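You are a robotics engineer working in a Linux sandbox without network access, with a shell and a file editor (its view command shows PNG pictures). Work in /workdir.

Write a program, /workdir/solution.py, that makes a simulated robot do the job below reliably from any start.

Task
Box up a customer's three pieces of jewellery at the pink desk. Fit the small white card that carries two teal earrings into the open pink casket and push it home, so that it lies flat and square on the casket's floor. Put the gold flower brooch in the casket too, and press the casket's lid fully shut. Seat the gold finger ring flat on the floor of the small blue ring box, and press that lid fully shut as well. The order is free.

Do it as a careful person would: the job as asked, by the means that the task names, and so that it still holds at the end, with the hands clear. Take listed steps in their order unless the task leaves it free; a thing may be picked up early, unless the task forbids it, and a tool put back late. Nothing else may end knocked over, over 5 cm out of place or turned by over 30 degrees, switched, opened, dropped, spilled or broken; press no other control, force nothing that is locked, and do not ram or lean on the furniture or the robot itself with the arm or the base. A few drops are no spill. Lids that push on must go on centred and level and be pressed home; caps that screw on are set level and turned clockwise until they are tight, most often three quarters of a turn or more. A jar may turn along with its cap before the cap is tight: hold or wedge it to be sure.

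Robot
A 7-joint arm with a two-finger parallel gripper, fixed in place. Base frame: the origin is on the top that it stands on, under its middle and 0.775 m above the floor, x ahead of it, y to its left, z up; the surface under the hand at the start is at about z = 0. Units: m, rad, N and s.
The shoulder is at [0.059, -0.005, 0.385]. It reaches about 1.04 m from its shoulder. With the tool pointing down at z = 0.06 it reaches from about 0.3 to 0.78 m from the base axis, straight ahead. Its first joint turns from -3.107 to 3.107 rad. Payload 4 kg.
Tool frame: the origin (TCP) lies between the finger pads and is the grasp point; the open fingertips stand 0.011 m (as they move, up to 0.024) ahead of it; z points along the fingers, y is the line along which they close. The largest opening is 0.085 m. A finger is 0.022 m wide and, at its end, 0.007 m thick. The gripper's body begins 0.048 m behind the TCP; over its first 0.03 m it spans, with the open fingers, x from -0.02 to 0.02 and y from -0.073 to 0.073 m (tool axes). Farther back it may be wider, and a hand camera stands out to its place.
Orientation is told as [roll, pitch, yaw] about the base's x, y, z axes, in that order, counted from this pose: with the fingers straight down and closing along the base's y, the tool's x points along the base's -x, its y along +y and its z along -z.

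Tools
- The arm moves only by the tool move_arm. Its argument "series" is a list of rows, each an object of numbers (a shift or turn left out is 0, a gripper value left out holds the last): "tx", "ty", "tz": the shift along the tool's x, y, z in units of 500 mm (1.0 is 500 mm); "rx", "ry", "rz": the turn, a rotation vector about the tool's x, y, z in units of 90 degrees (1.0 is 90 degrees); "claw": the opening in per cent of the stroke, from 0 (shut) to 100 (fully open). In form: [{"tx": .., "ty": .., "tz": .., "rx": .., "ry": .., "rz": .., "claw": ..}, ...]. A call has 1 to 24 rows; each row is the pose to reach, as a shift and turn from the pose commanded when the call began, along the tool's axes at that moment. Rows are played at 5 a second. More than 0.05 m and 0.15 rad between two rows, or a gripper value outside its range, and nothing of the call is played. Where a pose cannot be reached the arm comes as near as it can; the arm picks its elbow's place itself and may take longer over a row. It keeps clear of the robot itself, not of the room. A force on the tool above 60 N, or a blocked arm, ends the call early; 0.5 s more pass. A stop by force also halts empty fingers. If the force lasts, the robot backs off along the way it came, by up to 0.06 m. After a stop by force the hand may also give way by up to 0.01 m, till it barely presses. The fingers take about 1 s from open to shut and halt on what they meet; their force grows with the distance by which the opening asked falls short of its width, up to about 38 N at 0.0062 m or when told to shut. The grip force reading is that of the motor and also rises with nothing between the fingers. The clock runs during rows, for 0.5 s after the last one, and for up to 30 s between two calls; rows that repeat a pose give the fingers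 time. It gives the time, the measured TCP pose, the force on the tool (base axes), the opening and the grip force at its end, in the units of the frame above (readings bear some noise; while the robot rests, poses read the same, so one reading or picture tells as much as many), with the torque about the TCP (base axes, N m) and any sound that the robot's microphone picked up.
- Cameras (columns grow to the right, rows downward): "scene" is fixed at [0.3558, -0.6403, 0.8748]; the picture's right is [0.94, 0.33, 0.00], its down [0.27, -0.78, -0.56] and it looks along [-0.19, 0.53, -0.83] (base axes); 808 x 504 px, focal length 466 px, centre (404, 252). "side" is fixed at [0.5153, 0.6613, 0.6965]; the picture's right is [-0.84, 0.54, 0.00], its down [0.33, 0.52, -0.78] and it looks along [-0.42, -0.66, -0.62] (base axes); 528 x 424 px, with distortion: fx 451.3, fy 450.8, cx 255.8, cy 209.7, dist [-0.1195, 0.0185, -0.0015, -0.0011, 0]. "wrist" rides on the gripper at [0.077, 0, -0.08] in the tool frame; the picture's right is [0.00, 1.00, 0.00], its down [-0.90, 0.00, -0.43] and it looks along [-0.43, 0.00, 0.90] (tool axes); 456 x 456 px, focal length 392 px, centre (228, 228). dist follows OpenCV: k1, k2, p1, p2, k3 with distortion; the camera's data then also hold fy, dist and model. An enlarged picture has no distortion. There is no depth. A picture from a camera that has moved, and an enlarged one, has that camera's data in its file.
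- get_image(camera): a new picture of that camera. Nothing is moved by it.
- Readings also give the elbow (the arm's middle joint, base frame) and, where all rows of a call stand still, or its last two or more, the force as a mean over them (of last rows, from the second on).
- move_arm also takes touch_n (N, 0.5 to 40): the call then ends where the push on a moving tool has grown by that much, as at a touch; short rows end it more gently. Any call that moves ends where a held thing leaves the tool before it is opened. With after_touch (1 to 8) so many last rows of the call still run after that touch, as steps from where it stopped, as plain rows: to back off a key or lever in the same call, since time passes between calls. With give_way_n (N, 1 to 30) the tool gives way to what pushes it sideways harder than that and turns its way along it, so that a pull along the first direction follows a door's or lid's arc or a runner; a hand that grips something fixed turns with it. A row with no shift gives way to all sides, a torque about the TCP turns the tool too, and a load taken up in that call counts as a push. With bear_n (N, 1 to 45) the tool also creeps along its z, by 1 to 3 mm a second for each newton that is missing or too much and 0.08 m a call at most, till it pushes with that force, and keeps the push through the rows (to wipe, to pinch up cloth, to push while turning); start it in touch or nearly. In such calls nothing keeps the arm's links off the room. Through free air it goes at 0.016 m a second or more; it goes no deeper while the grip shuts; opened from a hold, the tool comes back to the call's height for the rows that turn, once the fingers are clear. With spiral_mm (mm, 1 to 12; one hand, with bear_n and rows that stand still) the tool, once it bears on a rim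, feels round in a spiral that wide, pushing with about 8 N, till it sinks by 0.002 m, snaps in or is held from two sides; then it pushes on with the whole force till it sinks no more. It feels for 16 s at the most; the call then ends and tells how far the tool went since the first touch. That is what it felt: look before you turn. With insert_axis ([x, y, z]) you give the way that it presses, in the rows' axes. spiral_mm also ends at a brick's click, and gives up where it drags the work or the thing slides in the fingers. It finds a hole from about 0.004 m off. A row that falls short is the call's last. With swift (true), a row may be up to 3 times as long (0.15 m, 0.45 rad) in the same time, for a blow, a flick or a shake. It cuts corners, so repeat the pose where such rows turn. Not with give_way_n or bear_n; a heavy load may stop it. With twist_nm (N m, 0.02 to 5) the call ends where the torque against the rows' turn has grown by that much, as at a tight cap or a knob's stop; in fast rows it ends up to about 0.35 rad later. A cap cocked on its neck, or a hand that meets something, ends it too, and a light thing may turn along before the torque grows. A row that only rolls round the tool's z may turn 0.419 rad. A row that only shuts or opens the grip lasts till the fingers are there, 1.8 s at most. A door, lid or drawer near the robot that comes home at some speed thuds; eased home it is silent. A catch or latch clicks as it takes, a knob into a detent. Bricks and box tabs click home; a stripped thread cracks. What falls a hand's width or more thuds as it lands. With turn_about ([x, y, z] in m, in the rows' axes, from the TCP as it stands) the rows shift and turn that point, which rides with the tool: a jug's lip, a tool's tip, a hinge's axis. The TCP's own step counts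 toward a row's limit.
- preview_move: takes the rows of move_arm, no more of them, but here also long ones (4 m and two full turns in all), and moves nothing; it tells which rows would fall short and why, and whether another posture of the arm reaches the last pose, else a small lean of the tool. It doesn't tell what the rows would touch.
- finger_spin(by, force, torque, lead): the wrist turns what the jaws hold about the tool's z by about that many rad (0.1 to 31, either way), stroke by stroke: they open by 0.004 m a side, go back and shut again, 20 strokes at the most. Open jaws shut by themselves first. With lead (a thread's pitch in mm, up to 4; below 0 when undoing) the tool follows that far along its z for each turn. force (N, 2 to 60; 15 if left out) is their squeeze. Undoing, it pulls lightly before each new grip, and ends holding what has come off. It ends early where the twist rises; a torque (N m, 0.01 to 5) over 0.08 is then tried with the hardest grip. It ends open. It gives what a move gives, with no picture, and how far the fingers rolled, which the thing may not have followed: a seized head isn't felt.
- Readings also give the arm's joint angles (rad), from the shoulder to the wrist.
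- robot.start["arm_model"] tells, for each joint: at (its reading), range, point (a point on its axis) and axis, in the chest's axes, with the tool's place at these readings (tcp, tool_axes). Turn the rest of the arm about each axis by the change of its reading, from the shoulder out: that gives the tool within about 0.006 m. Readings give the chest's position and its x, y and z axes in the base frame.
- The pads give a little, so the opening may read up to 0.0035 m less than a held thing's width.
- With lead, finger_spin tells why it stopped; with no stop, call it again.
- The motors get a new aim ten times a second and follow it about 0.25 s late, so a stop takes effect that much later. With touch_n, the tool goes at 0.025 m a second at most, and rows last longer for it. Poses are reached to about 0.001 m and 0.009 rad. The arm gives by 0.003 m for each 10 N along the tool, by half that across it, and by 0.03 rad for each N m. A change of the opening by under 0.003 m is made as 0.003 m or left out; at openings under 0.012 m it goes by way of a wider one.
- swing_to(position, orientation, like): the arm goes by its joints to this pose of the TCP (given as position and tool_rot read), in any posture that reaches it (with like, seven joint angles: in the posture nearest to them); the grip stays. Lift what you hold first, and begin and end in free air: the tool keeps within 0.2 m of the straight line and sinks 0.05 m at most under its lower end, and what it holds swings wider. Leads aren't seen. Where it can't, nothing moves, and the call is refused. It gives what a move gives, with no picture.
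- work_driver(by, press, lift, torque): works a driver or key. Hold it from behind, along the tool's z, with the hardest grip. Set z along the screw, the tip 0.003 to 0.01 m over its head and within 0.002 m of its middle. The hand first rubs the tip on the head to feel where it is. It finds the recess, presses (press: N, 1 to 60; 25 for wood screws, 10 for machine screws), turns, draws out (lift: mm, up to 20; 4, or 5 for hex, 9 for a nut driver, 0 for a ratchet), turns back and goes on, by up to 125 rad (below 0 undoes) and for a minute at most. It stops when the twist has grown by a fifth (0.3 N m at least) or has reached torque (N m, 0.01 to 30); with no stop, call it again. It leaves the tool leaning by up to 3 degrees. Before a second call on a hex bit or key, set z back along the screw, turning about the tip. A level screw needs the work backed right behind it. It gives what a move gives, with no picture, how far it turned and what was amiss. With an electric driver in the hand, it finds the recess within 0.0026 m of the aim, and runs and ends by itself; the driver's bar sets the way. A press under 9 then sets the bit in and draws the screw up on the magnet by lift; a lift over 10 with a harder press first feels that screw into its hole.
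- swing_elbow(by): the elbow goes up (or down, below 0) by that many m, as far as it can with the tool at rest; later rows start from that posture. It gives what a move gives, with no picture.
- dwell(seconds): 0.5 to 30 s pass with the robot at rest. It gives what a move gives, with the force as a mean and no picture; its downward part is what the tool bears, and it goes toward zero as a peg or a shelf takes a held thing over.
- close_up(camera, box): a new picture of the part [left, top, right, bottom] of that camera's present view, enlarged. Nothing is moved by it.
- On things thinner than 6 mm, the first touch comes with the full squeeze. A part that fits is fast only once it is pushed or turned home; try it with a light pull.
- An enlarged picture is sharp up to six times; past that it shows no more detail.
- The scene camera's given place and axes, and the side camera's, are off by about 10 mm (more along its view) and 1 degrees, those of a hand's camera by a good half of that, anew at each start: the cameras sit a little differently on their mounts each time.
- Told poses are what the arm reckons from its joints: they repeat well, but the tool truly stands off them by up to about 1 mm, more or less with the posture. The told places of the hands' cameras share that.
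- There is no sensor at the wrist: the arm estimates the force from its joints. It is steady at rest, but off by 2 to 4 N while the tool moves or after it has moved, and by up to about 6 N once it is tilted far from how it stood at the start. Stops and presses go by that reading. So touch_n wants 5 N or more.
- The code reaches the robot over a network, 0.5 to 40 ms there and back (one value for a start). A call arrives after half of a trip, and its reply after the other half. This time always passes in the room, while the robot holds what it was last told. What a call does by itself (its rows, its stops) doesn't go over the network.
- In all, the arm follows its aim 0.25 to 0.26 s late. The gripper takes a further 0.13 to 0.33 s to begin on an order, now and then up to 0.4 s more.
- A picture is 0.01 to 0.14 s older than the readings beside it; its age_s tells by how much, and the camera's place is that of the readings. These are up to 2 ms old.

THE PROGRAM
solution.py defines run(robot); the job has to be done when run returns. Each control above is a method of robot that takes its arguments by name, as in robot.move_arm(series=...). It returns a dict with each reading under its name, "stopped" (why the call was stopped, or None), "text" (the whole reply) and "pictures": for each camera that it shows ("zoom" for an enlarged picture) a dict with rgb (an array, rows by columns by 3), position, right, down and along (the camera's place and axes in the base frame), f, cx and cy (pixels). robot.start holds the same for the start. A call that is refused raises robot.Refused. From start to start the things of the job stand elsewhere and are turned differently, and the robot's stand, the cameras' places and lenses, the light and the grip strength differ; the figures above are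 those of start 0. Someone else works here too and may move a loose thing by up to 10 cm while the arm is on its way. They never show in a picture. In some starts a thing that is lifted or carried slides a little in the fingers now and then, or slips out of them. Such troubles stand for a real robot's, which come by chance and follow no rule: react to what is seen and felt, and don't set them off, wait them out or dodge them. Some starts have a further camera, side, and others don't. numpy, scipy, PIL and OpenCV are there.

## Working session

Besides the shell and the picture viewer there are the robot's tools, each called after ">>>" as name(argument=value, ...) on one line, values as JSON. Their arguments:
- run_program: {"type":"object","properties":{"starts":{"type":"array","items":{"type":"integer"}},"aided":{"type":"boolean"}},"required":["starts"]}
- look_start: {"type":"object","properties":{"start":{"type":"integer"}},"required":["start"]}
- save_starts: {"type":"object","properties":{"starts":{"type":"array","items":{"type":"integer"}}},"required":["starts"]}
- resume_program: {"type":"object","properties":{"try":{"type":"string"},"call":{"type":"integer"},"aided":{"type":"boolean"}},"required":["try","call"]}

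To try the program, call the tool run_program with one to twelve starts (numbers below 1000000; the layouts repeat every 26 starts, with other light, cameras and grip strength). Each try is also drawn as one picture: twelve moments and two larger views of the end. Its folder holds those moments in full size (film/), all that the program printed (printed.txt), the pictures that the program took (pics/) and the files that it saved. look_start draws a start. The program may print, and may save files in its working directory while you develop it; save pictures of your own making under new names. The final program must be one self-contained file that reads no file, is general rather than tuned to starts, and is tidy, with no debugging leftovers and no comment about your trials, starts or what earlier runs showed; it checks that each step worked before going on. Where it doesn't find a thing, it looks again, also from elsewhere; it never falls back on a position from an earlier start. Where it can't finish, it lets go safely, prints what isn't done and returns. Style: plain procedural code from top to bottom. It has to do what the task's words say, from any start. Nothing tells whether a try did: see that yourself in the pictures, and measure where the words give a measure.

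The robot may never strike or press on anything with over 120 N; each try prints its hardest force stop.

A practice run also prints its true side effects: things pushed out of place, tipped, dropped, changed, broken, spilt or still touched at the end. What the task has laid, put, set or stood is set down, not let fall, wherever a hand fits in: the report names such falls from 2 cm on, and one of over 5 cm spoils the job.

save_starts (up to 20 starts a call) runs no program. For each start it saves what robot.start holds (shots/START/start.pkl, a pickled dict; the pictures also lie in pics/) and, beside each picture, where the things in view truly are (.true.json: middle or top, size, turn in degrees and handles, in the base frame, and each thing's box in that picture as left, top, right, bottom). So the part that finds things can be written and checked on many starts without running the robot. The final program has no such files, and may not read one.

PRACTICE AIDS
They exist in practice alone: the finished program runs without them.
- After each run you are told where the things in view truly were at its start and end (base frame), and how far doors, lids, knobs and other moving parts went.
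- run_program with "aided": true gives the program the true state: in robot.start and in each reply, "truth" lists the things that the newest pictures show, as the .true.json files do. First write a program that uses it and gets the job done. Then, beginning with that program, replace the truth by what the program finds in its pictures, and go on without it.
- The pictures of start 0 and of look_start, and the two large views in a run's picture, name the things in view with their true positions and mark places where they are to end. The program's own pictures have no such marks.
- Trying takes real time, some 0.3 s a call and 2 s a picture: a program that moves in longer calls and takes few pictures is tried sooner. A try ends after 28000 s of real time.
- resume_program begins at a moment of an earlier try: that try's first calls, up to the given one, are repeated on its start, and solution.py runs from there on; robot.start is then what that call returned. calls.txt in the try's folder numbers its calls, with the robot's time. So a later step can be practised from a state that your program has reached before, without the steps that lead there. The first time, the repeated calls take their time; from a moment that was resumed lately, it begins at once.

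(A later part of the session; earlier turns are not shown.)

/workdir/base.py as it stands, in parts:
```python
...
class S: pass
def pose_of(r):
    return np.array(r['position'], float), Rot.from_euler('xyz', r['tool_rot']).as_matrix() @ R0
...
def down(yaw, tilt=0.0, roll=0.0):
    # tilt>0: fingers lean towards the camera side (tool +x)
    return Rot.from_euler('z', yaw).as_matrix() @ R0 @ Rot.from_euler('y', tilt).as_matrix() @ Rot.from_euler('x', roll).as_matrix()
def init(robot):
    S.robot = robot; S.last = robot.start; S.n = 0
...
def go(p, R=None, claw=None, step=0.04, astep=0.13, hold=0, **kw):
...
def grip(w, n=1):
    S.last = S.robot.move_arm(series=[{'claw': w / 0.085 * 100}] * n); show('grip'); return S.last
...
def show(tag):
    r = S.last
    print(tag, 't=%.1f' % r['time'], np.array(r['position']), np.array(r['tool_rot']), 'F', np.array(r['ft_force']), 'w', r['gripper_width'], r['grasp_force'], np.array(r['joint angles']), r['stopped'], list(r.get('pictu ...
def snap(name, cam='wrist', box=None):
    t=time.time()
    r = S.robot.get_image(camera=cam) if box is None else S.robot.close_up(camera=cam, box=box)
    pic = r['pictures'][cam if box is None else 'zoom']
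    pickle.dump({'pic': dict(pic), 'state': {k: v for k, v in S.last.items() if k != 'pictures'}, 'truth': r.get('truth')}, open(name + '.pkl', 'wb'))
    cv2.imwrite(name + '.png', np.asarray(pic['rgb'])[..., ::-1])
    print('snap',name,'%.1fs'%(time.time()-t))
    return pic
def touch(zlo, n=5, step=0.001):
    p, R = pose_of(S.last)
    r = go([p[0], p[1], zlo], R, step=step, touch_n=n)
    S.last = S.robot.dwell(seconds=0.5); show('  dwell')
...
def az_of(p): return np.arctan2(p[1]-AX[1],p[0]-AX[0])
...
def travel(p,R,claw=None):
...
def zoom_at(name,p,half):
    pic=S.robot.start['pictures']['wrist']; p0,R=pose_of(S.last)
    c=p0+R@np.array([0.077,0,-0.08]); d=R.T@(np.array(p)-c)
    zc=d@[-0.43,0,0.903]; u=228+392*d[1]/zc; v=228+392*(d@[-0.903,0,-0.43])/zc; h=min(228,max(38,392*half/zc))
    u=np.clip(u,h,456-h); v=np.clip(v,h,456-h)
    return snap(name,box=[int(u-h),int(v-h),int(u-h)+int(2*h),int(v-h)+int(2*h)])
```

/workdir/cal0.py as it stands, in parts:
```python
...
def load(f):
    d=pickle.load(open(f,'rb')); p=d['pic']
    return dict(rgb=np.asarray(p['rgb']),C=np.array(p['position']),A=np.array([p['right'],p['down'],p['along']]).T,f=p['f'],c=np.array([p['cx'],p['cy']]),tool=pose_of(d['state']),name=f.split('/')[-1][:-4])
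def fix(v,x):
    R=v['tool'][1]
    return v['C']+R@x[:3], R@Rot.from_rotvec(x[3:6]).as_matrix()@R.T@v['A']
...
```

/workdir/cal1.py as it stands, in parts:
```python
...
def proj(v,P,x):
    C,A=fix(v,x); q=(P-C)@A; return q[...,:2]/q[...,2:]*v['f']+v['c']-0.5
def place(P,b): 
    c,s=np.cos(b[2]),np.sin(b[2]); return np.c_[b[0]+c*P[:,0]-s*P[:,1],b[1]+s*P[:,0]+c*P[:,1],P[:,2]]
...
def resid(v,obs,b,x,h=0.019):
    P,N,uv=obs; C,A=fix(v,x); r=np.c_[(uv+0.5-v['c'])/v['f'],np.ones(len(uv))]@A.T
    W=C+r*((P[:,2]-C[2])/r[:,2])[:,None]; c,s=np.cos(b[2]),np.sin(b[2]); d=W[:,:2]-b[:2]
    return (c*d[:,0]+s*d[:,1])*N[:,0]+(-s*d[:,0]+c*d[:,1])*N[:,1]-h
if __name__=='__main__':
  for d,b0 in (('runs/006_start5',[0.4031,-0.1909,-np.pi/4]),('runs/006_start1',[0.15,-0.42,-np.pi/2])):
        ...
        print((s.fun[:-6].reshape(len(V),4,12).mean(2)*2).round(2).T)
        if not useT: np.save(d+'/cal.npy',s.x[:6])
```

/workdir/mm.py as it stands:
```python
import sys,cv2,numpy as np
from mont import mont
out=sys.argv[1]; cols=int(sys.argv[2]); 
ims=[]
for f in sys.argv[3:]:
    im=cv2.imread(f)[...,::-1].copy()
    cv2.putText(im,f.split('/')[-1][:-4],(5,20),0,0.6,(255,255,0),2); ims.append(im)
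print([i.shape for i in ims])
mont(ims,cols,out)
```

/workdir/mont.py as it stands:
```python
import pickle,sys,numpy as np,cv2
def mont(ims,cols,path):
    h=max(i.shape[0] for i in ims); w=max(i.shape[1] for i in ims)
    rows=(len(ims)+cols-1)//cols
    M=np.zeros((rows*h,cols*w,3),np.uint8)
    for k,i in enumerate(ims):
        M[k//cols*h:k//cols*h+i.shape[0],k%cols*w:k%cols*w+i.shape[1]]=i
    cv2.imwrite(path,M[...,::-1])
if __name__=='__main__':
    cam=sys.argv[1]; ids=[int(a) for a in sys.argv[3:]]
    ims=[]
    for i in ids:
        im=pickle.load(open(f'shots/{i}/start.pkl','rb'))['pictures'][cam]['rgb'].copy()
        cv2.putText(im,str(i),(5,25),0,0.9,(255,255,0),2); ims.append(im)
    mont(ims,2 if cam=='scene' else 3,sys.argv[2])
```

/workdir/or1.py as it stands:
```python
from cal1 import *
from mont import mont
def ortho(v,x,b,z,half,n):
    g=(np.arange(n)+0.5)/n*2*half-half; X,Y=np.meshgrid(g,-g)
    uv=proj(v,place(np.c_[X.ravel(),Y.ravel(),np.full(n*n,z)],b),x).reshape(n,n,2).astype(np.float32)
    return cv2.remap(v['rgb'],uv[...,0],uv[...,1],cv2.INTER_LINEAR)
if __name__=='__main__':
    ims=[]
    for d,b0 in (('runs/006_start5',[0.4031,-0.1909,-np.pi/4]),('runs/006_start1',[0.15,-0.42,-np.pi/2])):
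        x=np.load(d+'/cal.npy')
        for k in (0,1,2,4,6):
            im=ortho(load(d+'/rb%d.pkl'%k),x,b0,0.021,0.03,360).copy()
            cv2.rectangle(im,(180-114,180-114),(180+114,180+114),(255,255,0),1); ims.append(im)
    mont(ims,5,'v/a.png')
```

```bash
cd /workdir
cat > e5.py <<'E'
def run(robot):
    init(robot)
    T={t['name']:t for t in robot.start['truth']}
    p,R=pose_of(S.last)
    go([p[0],p[1],max(p[2],0.3)])
    c=np.array(T['drop earring card']['centre']); c[2]=0; a=az_of(c); rad=np.array([np.cos(a),np.sin(a),0])
    k=0
    for z in (0.26,0.15):
        for psi in ((-2.4,-1.2,0,1.2,2.4) if z>0.2 else (2.4,1.2,0,-1.2,-2.4)):
            for tilt in (0.0,0.35):
                Rr=down(a+np.pi+psi,tilt if abs(psi)>1 else -tilt)
                q=c+[0,0,z]+rad*0.03
                if tilt and abs(psi)>1: q=q-Rr[:,0]*0.06*np.array([1,1,0])
                if tilt and abs(psi)<1: q=q+rad*0.07
                travel(q,Rr); S.last=robot.dwell(seconds=0.5); zoom_at('k%02d'%k,c,0.06); k+=1
    travel(c+[0,0,0.2]+rad*0.03,down(a+np.pi))
    travel([0.3,-0.3,0.06],down(a+np.pi+0.5))
    for w in (0.085,0.06,0.04,0.02,0.0):
        grip(w,2); snap('f%02d'%(w*1000)); snap('fz%02d'%(w*1000),box=[128,256,328,456])
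    travel([0.3,-0.3,0.2],down(a+np.pi),claw=0.085)
    # plate
    travel([0.33,-0.10,0.30],down(-0.35+np.pi,-0.1)); snap('p0')
    travel([0.28,0.2,0.30],down(0.75+np.pi,-0.1)); snap('p1')
    travel([0.10,-0.28,0.30],down(-1.45+np.pi,-0.1)); snap('p2')
    travel([-0.08,-0.25,0.30],down(-2.1+np.pi,-0.1)); snap('p3')
    S.last=robot.swing_elbow(by=0.2); show('elbow')
    # finger backing and box fixedness
    u=np.array([1,-1,0])/2**.5; v=np.array([1,1,0])/2**.5; rb=np.array([0.4031,-0.1909,0]); Z=np.array([0,0,1.])
    travel(rb+Z*0.15,down(-np.pi/4-0.1),claw=0.0); go(rb+Z*0.06,down(-np.pi/4))
    S.last=robot.swing_elbow(by=0.2); show('elbow')
    for off in (0.006,0.009,0.012,0.0135):
        go(rb+v*off+Z*0.048,down(-np.pi/4)); touch(0.03); print('OFF',off,S.last['position'],np.array(S.last['position'])@v-rb@v)
    go(rb+Z*0.048); go(rb+Z*0.04); go(rb+v*0.03+Z*0.04,step=0.001,touch_n=8); print('PUSH',np.array(S.last['position'])@v-rb@v)
    go(rb+Z*0.04); go(rb+Z*0.1)
E
cat base.py e5.py > solution.py
```

```text
(no output)
```

>>> run_program(starts=[5], aided=true)

```text
start 5: the program ran to its end; ended at 129 s after 110 calls; force stops 0; side effects: none; picture: runs/007_start5/film.png
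truly, at the start (base frame, m): drop earring card middle [0.226, -0.248, 0.005], turned -135.0 degrees; pink trinket casket top [0.283, -0.099, 0.024], turned -45.0 degrees; flower brooch middle [0.238, 0.109, 0.005], turned 36.0 degrees; pink trinket casket lid middle [0.327, -0.055, 0.078], turned to 100.0 degrees (shut 0.0, open 100.0); finger ring middle [0.446, -0.231, 0.003], turned -58.0 degrees; blue ring box top [0.403, -0.191, 0.012], turned -135.0 degrees; blue ring box lid middle [0.431, -0.219, 0.043], turned to 100.0 degrees (shut 0.0, open 100.0); owl picture tile middle [0.509, -0.306, 0.14], turned -138.0 degrees; cash register seven key middle [0.529, -0.403, 0.155], slid to -0.0 (shut 0.0, open 0.003); church picture tile middle [0.431, -0.384, 0.14], turned -133.0 degrees; rose picture tile middle [0.586, -0.229, 0.14], turned -127.0 degrees; cash register four key middle [0.5, -0.433, 0.142], slid to -0.0 (shut 0.0, open 0.003); cash register eight key middle [0.559, -0.433, 0.155], slid to -0.0 (shut 0.0, open 0.003); lace box lid middle [0.492, -0.306, 0.082], turned -133.0 degrees; cash register five key middle [0.529, -0.462, 0.142], slid to -0.0 (shut 0.0, open 0.003); cash register one key middle [0.47, -0.463, 0.129], slid to -0.0 (shut 0.0, open 0.003)
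truly, at the end (base frame, m): drop earring card middle [0.226, -0.248, 0.005], turned -135.0 degrees; pink trinket casket top [0.283, -0.099, 0.024], turned -45.0 degrees; flower brooch middle [0.238, 0.109, 0.005], turned 36.0 degrees; pink trinket casket lid middle [0.327, -0.055, 0.078], turned to 100.0 degrees (shut 0.0, open 100.0); finger ring middle [0.446, -0.231, 0.003], turned -58.0 degrees; blue ring box top [0.414, -0.181, 0.012], turned -135.0 degrees; blue ring box lid middle [0.442, -0.209, 0.043], turned to 100.0 degrees (shut 0.0, open 100.0); ring box middle [0.414, -0.181, 0.01], turned -135.0 degrees; lace box lid middle [0.492, -0.306, 0.082], turned -133.0 degrees; owl picture tile middle [0.509, -0.306, 0.14], turned -138.0 degrees; lace-covered box middle [0.492, -0.306, 0.041], turned -133.0 degrees; card terminal middle [0.442, -0.046, 0.021], turned -127.0 degrees; trinket casket middle [0.283, -0.099, 0.02], turned -45.0 degrees; card terminal ok key middle [0.389, -0.031, 0.02], slid to -0.0 (shut 0.0, open 0.003); hand gel cap middle [0.569, -0.111, 0.097], turned -135.0 degrees; rose picture tile middle [0.586, -0.229, 0.14], turned -127.0 degrees
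truly, parts that move: pink trinket casket lid turns from 0 (shut) to 100 (open) degrees: 100 at the start, 100 to 100 on the way, 100 at the end; blue ring box lid turns from 0 (shut) to 100 (open) degrees: 100 at the start, 100 to 100 on the way, 100 at the end; cash register seven key slides from 0 (shut) to 3 (open) mm: -0 at the start, -0 to -0 on the way, -0 at the end; cash register four key slides from 0 (shut) to 3 (open) mm: -0 at the start, -0 to -0 on the way, -0 at the end; cash register eight key slides from 0 (shut) to 3 (open) mm: -0 at the start, -0 to -0 on the way, -0 at the end; cash register five key slides from 0 (shut) to 3 (open) mm: -0 at the start, -0 to -0 on the way, -0 at the end; cash register one key slides from 0 (shut) to 3 (open) mm: -0 at the start, -0 to -0 on the way, -0 at the end; card terminal ok key slides from 0 (shut) to 3 (open) mm: -0 at the start, -0 to -0 on the way, -0 at the end
 stopped in row 16: the force on the tool changed by as much as was asked; the commanded pose now lies on the row's line, as far along as the tool got [] 
  dwell t=108.3 [ 0.4096 -0.1851  0.0354] [ 0.002 -0.002 -0.783] F [ 0.9 -3.3  1.2] w 0.0 22.8 [-0.609  0.897 -0.168  2.03   0.543  0.255  2.335] None [] 
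OFF 0.009 [0.4096, -0.1851, 0.0354] 0.008697413408594534
go 0.7s t=109.0 [ 0.4113 -0.1824  0.048 ] [ 0.    -0.002 -0.792] F [ 0.6 -1.2  0.8] w 0.0 22.5 [-0.616  0.867 -0.188  2.032  0.531  0.288  2.33 ] None [] 
go 2.9s t=112.6 [ 0.4111 -0.182   0.0378] [ 0.002 -0.002 -0.792] F [ 1.1 -2.   1.1] w 0.0 22.7 [-0.604  0.892 -0.173  2.03   0.541  0.262  2.32 ] stopped in row 15: the force on the tool changed by as much as was asked; the commanded pose now lies on the row's line, as far along as the tool got [] 
  dwell t=113.6 [ 0.4111 -0.182   0.0378] [ 0.    -0.002 -0.792] F [ 1.1 -2.   1. ] w 0.0 23.0 [-0.604  0.892 -0.173  2.03   0.541  0.262  2.32 ] None [] 
OFF 0.012 [0.4111, -0.182, 0.0378] 0.01195010460205262
go 0.8s t=114.3 [ 0.4128 -0.1816  0.0479] [-0.002  0.005 -0.782] F [-0.7 -2.6  0. ] w 0.0 22.5 [-0.621  0.871 -0.202  2.019  0.536  0.307  2.334] None [] 
go 2.6s t=117.5 [ 0.4132 -0.1818  0.0379] [-0.002  0.006 -0.783] F [-0.6 -1.3 -0.1] w 0.0 22.7 [-0.611  0.895 -0.188  2.016  0.545  0.286  2.323] stopped in row 14: the force on the tool changed by as much as was asked; the commanded pose now lies on the row's line, as far along as the tool got [] 
  dwell t=118.5 [ 0.4132 -0.1818  0.0379] [-0.002  0.006 -0.783] F [-0.4 -1.4 -0.2] w 0.0 22.3 [-0.611  0.895 -0.187  2.016  0.545  0.284  2.323] None [] 
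OFF 0.0135 [0.4132, -0.1818, 0.0379] 0.013576450198781675
go 1.1s t=119.2 [ 0.4023 -0.1902  0.0476] [-0.002  0.007 -0.782] F [-0.1 -1.6 -0.2] w 0.0 22.9 [-0.654  0.869 -0.202  2.035  0.553  0.297  2.346] None [] 
go 0.7s t=120.0 [ 0.4038 -0.1912  0.0402] [-0.002  0.007 -0.784] F [ 0.4 -1.7  0.6] w 0.0 22.8 [-0.646  0.888 -0.192  2.028  0.559  0.283  2.34 ] None [] 
go 2.4s t=127.2 [ 0.4243 -0.1697  0.04  ] [-0.002  0.007 -0.784] F [-0.2 -0.6 -0.6] w 0.0 22.4 [-0.578  0.895 -0.199  1.998  0.539  0.305  2.292] None [] 
PUSH 0.02998132752230956
go 0.8s t=127.9 [ 0.4029 -0.1906  0.0397] [ 0.     0.007 -0.782] F [ 2.  -1.8  0.8] w 0.0 22.4 [-0.649  0.89  -0.194  2.032  0.571  0.279  2.332] None [] 
go 1.0s t=129.0 [ 0.4023 -0.1912  0.1001] [-0.004  0.007 -0.784] F [ 1.4 -0.7 -1.4] w 0.0 22.7 [-0.735  0.752 -0.318  2.032  0.524  0.443  2.375] None []
```

```bash
cd /workdir
d=runs/007_start5; grep -B1 -E "elbow" $d/printed.txt | cut -c1-160; grep OFF $d/printed.txt | head -1
cat > cal3.py <<'E'
from cal1 import *
d='runs/007_start5'
V=[load(f) for f in sorted(glob.glob(d+'/k*.pkl'))]
def card_edges(hx,hy,z):
    P=[];N=[]
    for n,h,l in (([1,0],hx,hy),([-1,0],hx,hy),([0,1],hy,hx),([0,-1],hy,hx)):
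        n=np.array(n); t=np.array([-n[1],n[0]])
        for a in np.linspace(-l+0.005,l-0.005,10): P.append([*(n*h+t*a),z]); N.append([*n,0])
    return np.array(P),np.array(N,float)
def meas(v,b,x,rng):
    P,N=card_edges(0.025,0.0325,0.001); o=np.linspace(-rng,rng,81)
    Q=np.array([proj(v,place(P+N*k,b),x) for k in o]); g=cv2.GaussianBlur(v['rgb'].astype(np.float32),(0,0),0.8)
    im=g[...,1]-0.7*g[...,0]
    pr=map_coordinates(im,[Q[...,1],Q[...,0]],order=1,mode='nearest'); dg=pr[:-2]-pr[2:]; k=dg.argmax(0)
    w=np.clip(dg-0.5*dg.max(0),0,None)*(abs(np.arange(79)[:,None]-k)<12); oo=(w*o[1:-1,None]).sum(0)/(w.sum(0)+1e-9)
    return P,N,proj(v,place(P+N*oo[:,None],b),x)
def rs(v,o,q): return resid(v,o,q[6:9],q[:6],np.repeat([q[9],q[9],q[10],q[10]],10))
if __name__=='__main__':
    x=np.array([-0.005,-0.004,0.013,0,0,0]); b=np.array([0.226,-0.248,np.radians(-135)]); h=[0.025,0.0325]
    for rng in (0.008,0.003,0.002):
        O=[meas(v,b,x,rng) for v in V]
        f=lambda q: np.concatenate([rs(v,o,q) for v,o in zip(V,O)])/0.0005
        s=least_squares(f,np.r_[x,b,h],loss='cauchy',x_scale=0.001); x=s.x[:6]; b=s.x[6:9]; h=s.x[9:]
    print(s.x); print((np.median(s.fun.reshape(len(V),4,10),2)*0.5).round(1).T); np.save(d+'/cal.npy',x)
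    for v in V:
        p,R=v['tool']; v['C']=p+R@[0.077,0,-0.0798]; v['A']=R@np.array([[0,1,0],[-0.9027,0,-0.4303],[-0.4303,0,0.9027]]).T
    s=least_squares(f,s.x,loss='cauchy',x_scale=0.001)
    print(s.x); print((np.median(s.fun.reshape(len(V),4,10),2)*0.5).round(1).T); np.save(d+'/calT.npy',s.x[:6])
E
python3 cal3.py; python3 mm.py v/a.png 4 $d/f85.png $d/f60.png $d/f40.png $d/fz00.png $d/p{0,1,2,3}.png >/dev/null
```

```text
snap p3 0.6s
elbow t=87.1 [-0.0799 -0.2508  0.3005] [ 0.004 -0.099  1.042] F [ 0.3 -0.9  0.1] w 0.0852 0.1 [-1.302  0.211  0.925  2.084 -0.176  1.037  0.223] None [] 
--
go 1.5s t=96.6 [ 0.4027 -0.1904  0.0592] [-0.002  0.005 -0.787] F [-0.6  0.   0.9] w 0.0 22.0 [-0.658  0.84  -0.209  2.039  0.517  0.319  2.377] None [] 
elbow t=97.4 [ 0.4026 -0.1905  0.0599] [-0.002  0.004 -0.789] F [ 0.1 -0.6  0.5] w 0.0 22.6 [-0.658  0.838 -0.208  2.04   0.515  0.318  2.375] None [] 
OFF 0.006 [0.4076, -0.1867, 0.0356] 0.006151828996322939
[-0.0051 -0.0046  0.0137  0.0028  0.0024 -0.0095  0.2247 -0.2486 -2.3517  0.0251  0.0326]
[[ 0.4  0.2  0.1 -0.  -0.1  0.  -0.2 -0.2 -0.2 -0.1 -0.1  0.  -0.2 -0.1  0.   0.2  0.1  0.   0.1  0.2]
 [-0.4 -0.2 -0.1  0.   0.  -0.   0.2  0.2  0.2  0.1  0.1 -0.   0.2  0.1 -0.1 -0.2 -0.   0.  -0.1 -0.2]
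 [ 0.   0.1 -0.2 -0.1 -0.  -0.2  0.  -0.1 -0.   0.4  0.   0.4 -0.3  0.1 -0.  -0.1 -0.1 -0.2  0.1  0.5]
 [-0.  -0.1  0.2  0.1  0.   0.2  0.   0.1  0.  -0.4 -0.  -0.3  0.3 -0.1 -0.   0.1  0.1  0.2 -0.1 -0.4]]
[-0.0047 -0.005   0.0133  0.0024  0.0015 -0.0119  0.2251 -0.2482 -2.3487  0.0252  0.0327]
[[ 0.2 -0.1  0.3  0.2 -0.2  0.2 -0.3  0.2  0.1 -0.2  0.  -0.2  0.1 -0.1 -0.1 -0.2 -0.1  0.   0.4  0. ]
 [-0.2  0.  -0.3 -0.2  0.1 -0.2  0.3 -0.2 -0.1  0.2  0.   0.2 -0.   0.2  0.2  0.1  0.1  0.  -0.4  0. ]
 [-0.1 -0.1  0.   0.3 -0.2 -0.2 -0.4 -0.1  0.3  0.4  0.2  0.1  0.   0.  -0.1  0.2 -0.2 -0.1  0.1 -0. ]
 [ 0.1  0.1 -0.1 -0.3  0.2  0.2  0.4  0.  -0.3 -0.5 -0.2 -0.1  0.   0.   0.3 -0.3  0.1  0.2 -0.   0.1]]
```

View /workdir/v/a.png

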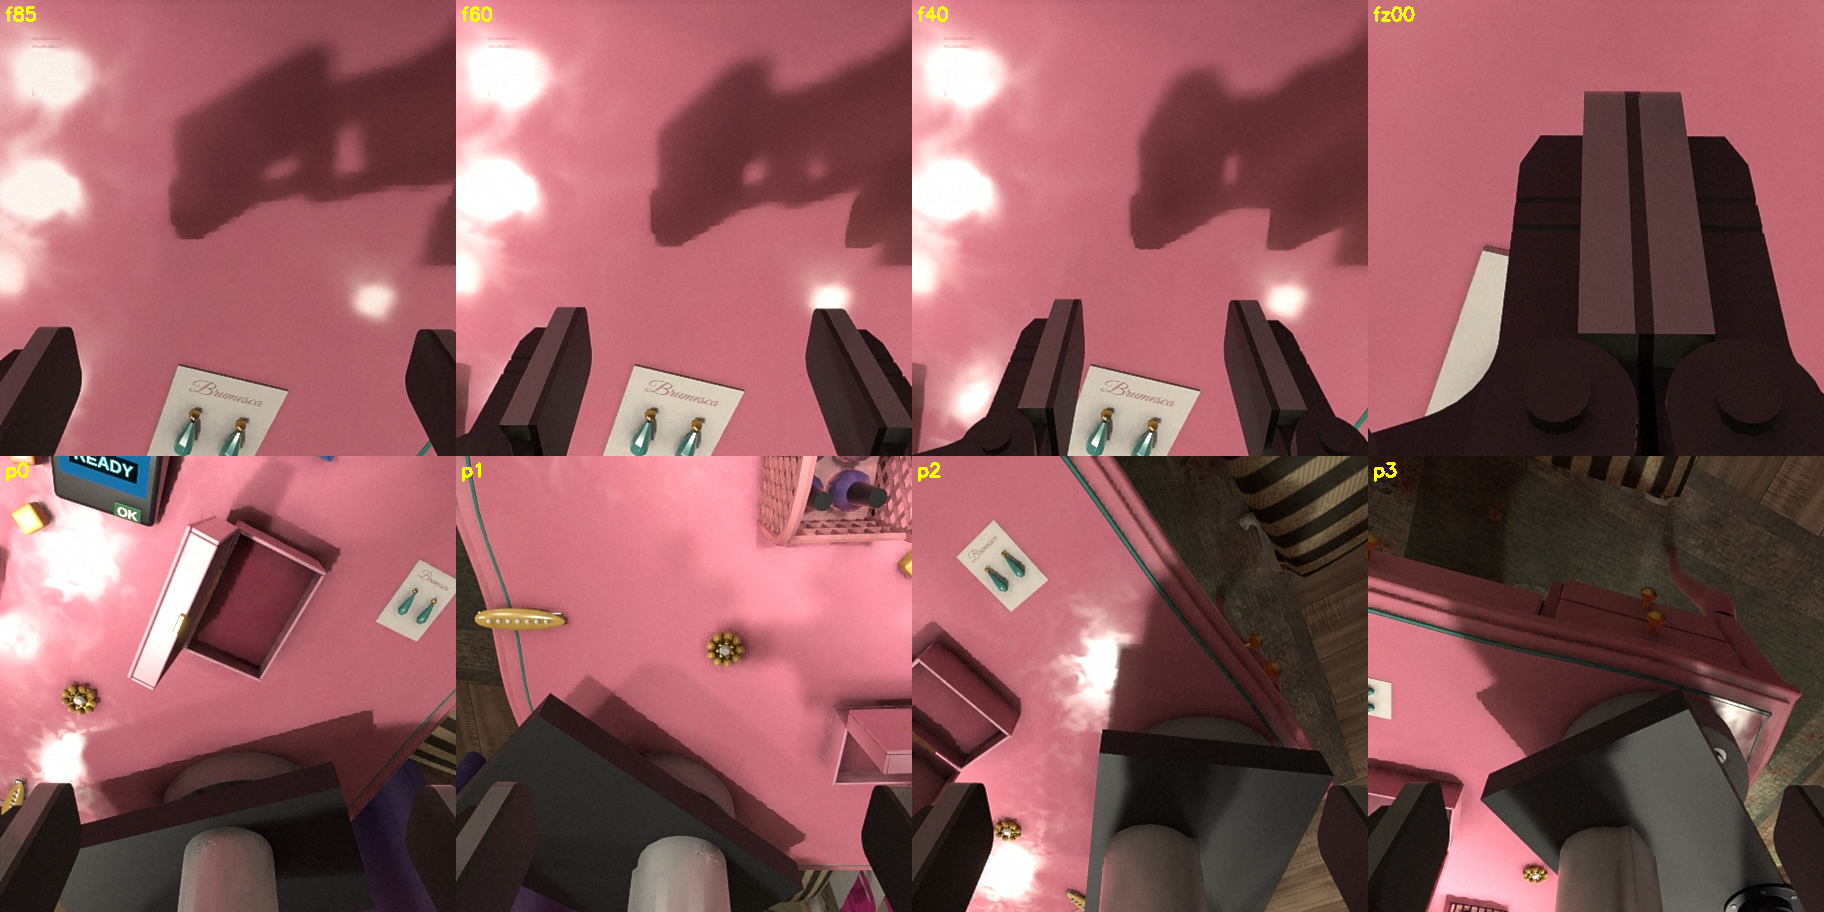

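```bash
cd /workdir; cat > fg.py <<'E'
from cal1 import *
from mont import mont
d='runs/007_start5'; x=np.load(d+'/cal.npy')
V=[load(f) for f in sorted(glob.glob(d+'/*.pkl'))]
off=np.mean([v['tool'][1].T@(v['C']-v['tool'][0]) for v in V],0); A0=Rot.from_matrix([v['tool'][1].T@v['A'] for v in V]).mean().as_matrix(); print(off,A0.T)
C=off+x[:3]; A=Rot.from_rotvec(x[3:]).as_matrix()@A0
tip=lambda w:0.011+np.sqrt(.0575**2-(.037-(.0853-w)/2)**2)-.044
ims=[]
for n in ('f85','f40'):
    w=pickle.load(open(d+'/'+n+'.pkl','rb'))['state']['gripper_width']; v=load(d+'/'+n+'.pkl'); print(w,tip(w))
    for s in (-1,1):
        for mode in (0,1):
            a,b=np.meshgrid((np.arange(300)-150)*1e-4,-(np.arange(400)-50)*1e-4)
            P=np.stack([a,s*w/2+0*a,tip(w)+b],-1) if mode==0 else np.stack([0.011+0*a,s*(w/2+a),tip(w)+b],-1)
            q=(P-C)@A; uv=(q[...,:2]/q[...,2:]*v['f']+v['c']-0.5).astype(np.float32)
            im=cv2.remap(v['rgb'],uv[...,0],uv[...,1],cv2.INTER_CUBIC)
            for c in ((40,260) if mode==0 else (150,150+65,150+135)): im[::4,c]=(255,255,0)
            im[50,::4]=(255,255,0); im[110,::4]=(0,255,255); ims.append(im)
mont(ims,4,'v/a.png')
def tri(obs):
    M=np.zeros((3,3)); r=np.zeros(3)
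    for n,uv in obs:
        v=load(d+'/'+n+'.pkl'); C,A=fix(v,x); e=A@np.r_[(np.array(uv)-v['c'])/v['f'],1]; e/=np.linalg.norm(e); Q=np.eye(3)-np.outer(e,e); M+=Q; r+=Q@C
    return np.linalg.solve(M,r)
print('top front right',tri([('p0',(352,364)),('p2',(187,297)),('p3',(114,344))]))
print('bot front right',tri([('p0',(332,306)),('p2',(190,274)),('p3',(120,317))]))
print('top back right',tri([('p2',(421,318)),('p3',(318,254))]))
E
python3 fg.py
```

```text
[ 0.0767  0.0003 -0.0797] [[-0.001   1.      0.    ]
 [-0.9029 -0.0009 -0.4298]
 [-0.4298 -0.0004  0.9029]]
0.0852 0.011056185717785424
0.0404 0.022628657183146175
top front right [ 0.1102 -0.1373  0.118 ]
bot front right [ 0.12   -0.1303  0.0675]
top back right [-0.0887 -0.1306  0.1008]
```

View /workdir/v/a.png

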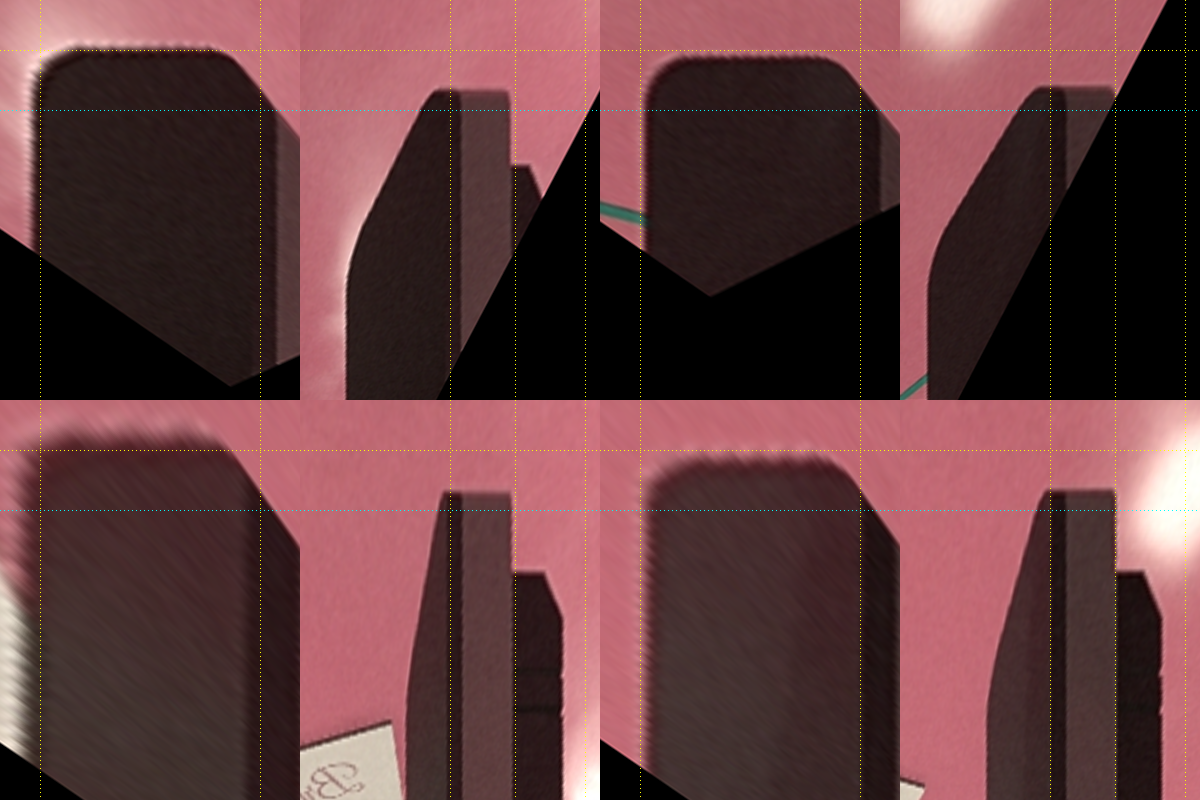

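```bash
cd /workdir
grep -A1 "stopped in" runs/005_start0/printed.txt | head -2 | cut -c1-100
cat > ov.py <<'E'
from cal1 import *
from mont import mont
import itertools
x=np.load('runs/007_start5/cal.npy')
def draw(im,v,lo,hi,T=lambda P:P,x=x,s=1):
    P=np.array(list(itertools.product(*zip(lo,hi)))); Q=T(P); uv=(proj(v,Q,x)+0.5)*s
    for i in range(8):
        for j in range(i):
            if (P[i]!=P[j]).sum()==1: cv2.line(im,tuple(uv[i].astype(int).tolist()),tuple(uv[j].astype(int).tolist()),(0,255,0),1)
def lid(a,H,b): 
    return lambda P: place(Rot.from_euler('y',100,degrees=True).apply(P)+[a,0,H],b)
ims=[]
for n in ('p0','p2','p3'):
    v=load('runs/007_start5/%s.pkl'%n); im=(255*(v['rgb']/255.)**0.6).astype(np.uint8)
    draw(im,v,[-0.1,-0.13,0.07],[0.115,0.13,0.105])
    for a in np.arange(0,6.3,0.05): cv2.circle(im,tuple(proj(v,np.array([0.11*np.cos(a),0.11*np.sin(a),0]),x).astype(int).tolist()),0,(255,255,0))
    ims.append(im)
for n in ('ck2','ck0'):
    v=load('runs/006_start5/%s.pkl'%n); im=v['rgb'].copy(); b=[0.2828,-0.099,np.pi/4]
    draw(im,v,[-0.04,-0.0575,0],[0.04,0.0575,0.04],lambda P:place(P,b)); draw(im,v,[-0.08,-0.0575,0],[0,0.0575,0.0215],lid(0.04,0.041,b)); ims.append(im)
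v=load('runs/006_start5/rb1.pkl'); im=v['rgb'].copy(); b=[0.4031,-0.1909,-np.pi/4]
draw(im,v,[-0.024,-0.024,0],[0.024,0.024,0.02],lambda P:place(P,b)); draw(im,v,[-0.048,-0.024,0],[0,0.024,0.018],lid(0.024,0.021,b)); ims.append(im)
for i in (2,1,23):
    p=pickle.load(open(f'shots/{i}/start.pkl','rb'))['pictures']['scene']
    v=dict(rgb=p['rgb'],C=p['position'],A=np.array([p['right'],p['down'],p['along']]).T,f=p['f'],c=np.array([p['cx'],p['cy']]),tool=(0,np.eye(3)))
    im=(255*(v['rgb']/255.)**0.6).astype(np.uint8); z=np.zeros(6)
    draw(im,v,[-0.1,-0.13,0.07],[0.115,0.13,0.105],x=z); draw(im,v,[-0.09,0.05,0.105],[-0.05,0.09,0.5],x=z)
    ims.append(im[:456,352:] if i==2 else im[:456,:456])
mont(ims,3,'v/a.png')
E
python3 ov.py
```

```text
go 2.9s t=55.4 [ 0.3986 -0.1867  0.0626] [ 0.003  0.    -0.78 ] F [-0.3 -0.1  2.7] w 0.0 28.1 [-0.17
  dwell t=56.4 [ 0.3986 -0.1867  0.0626] [ 0.003  0.    -0.782] F [-0.2 -0.3  2.6] w 0.0 27.6 [-0.17
```

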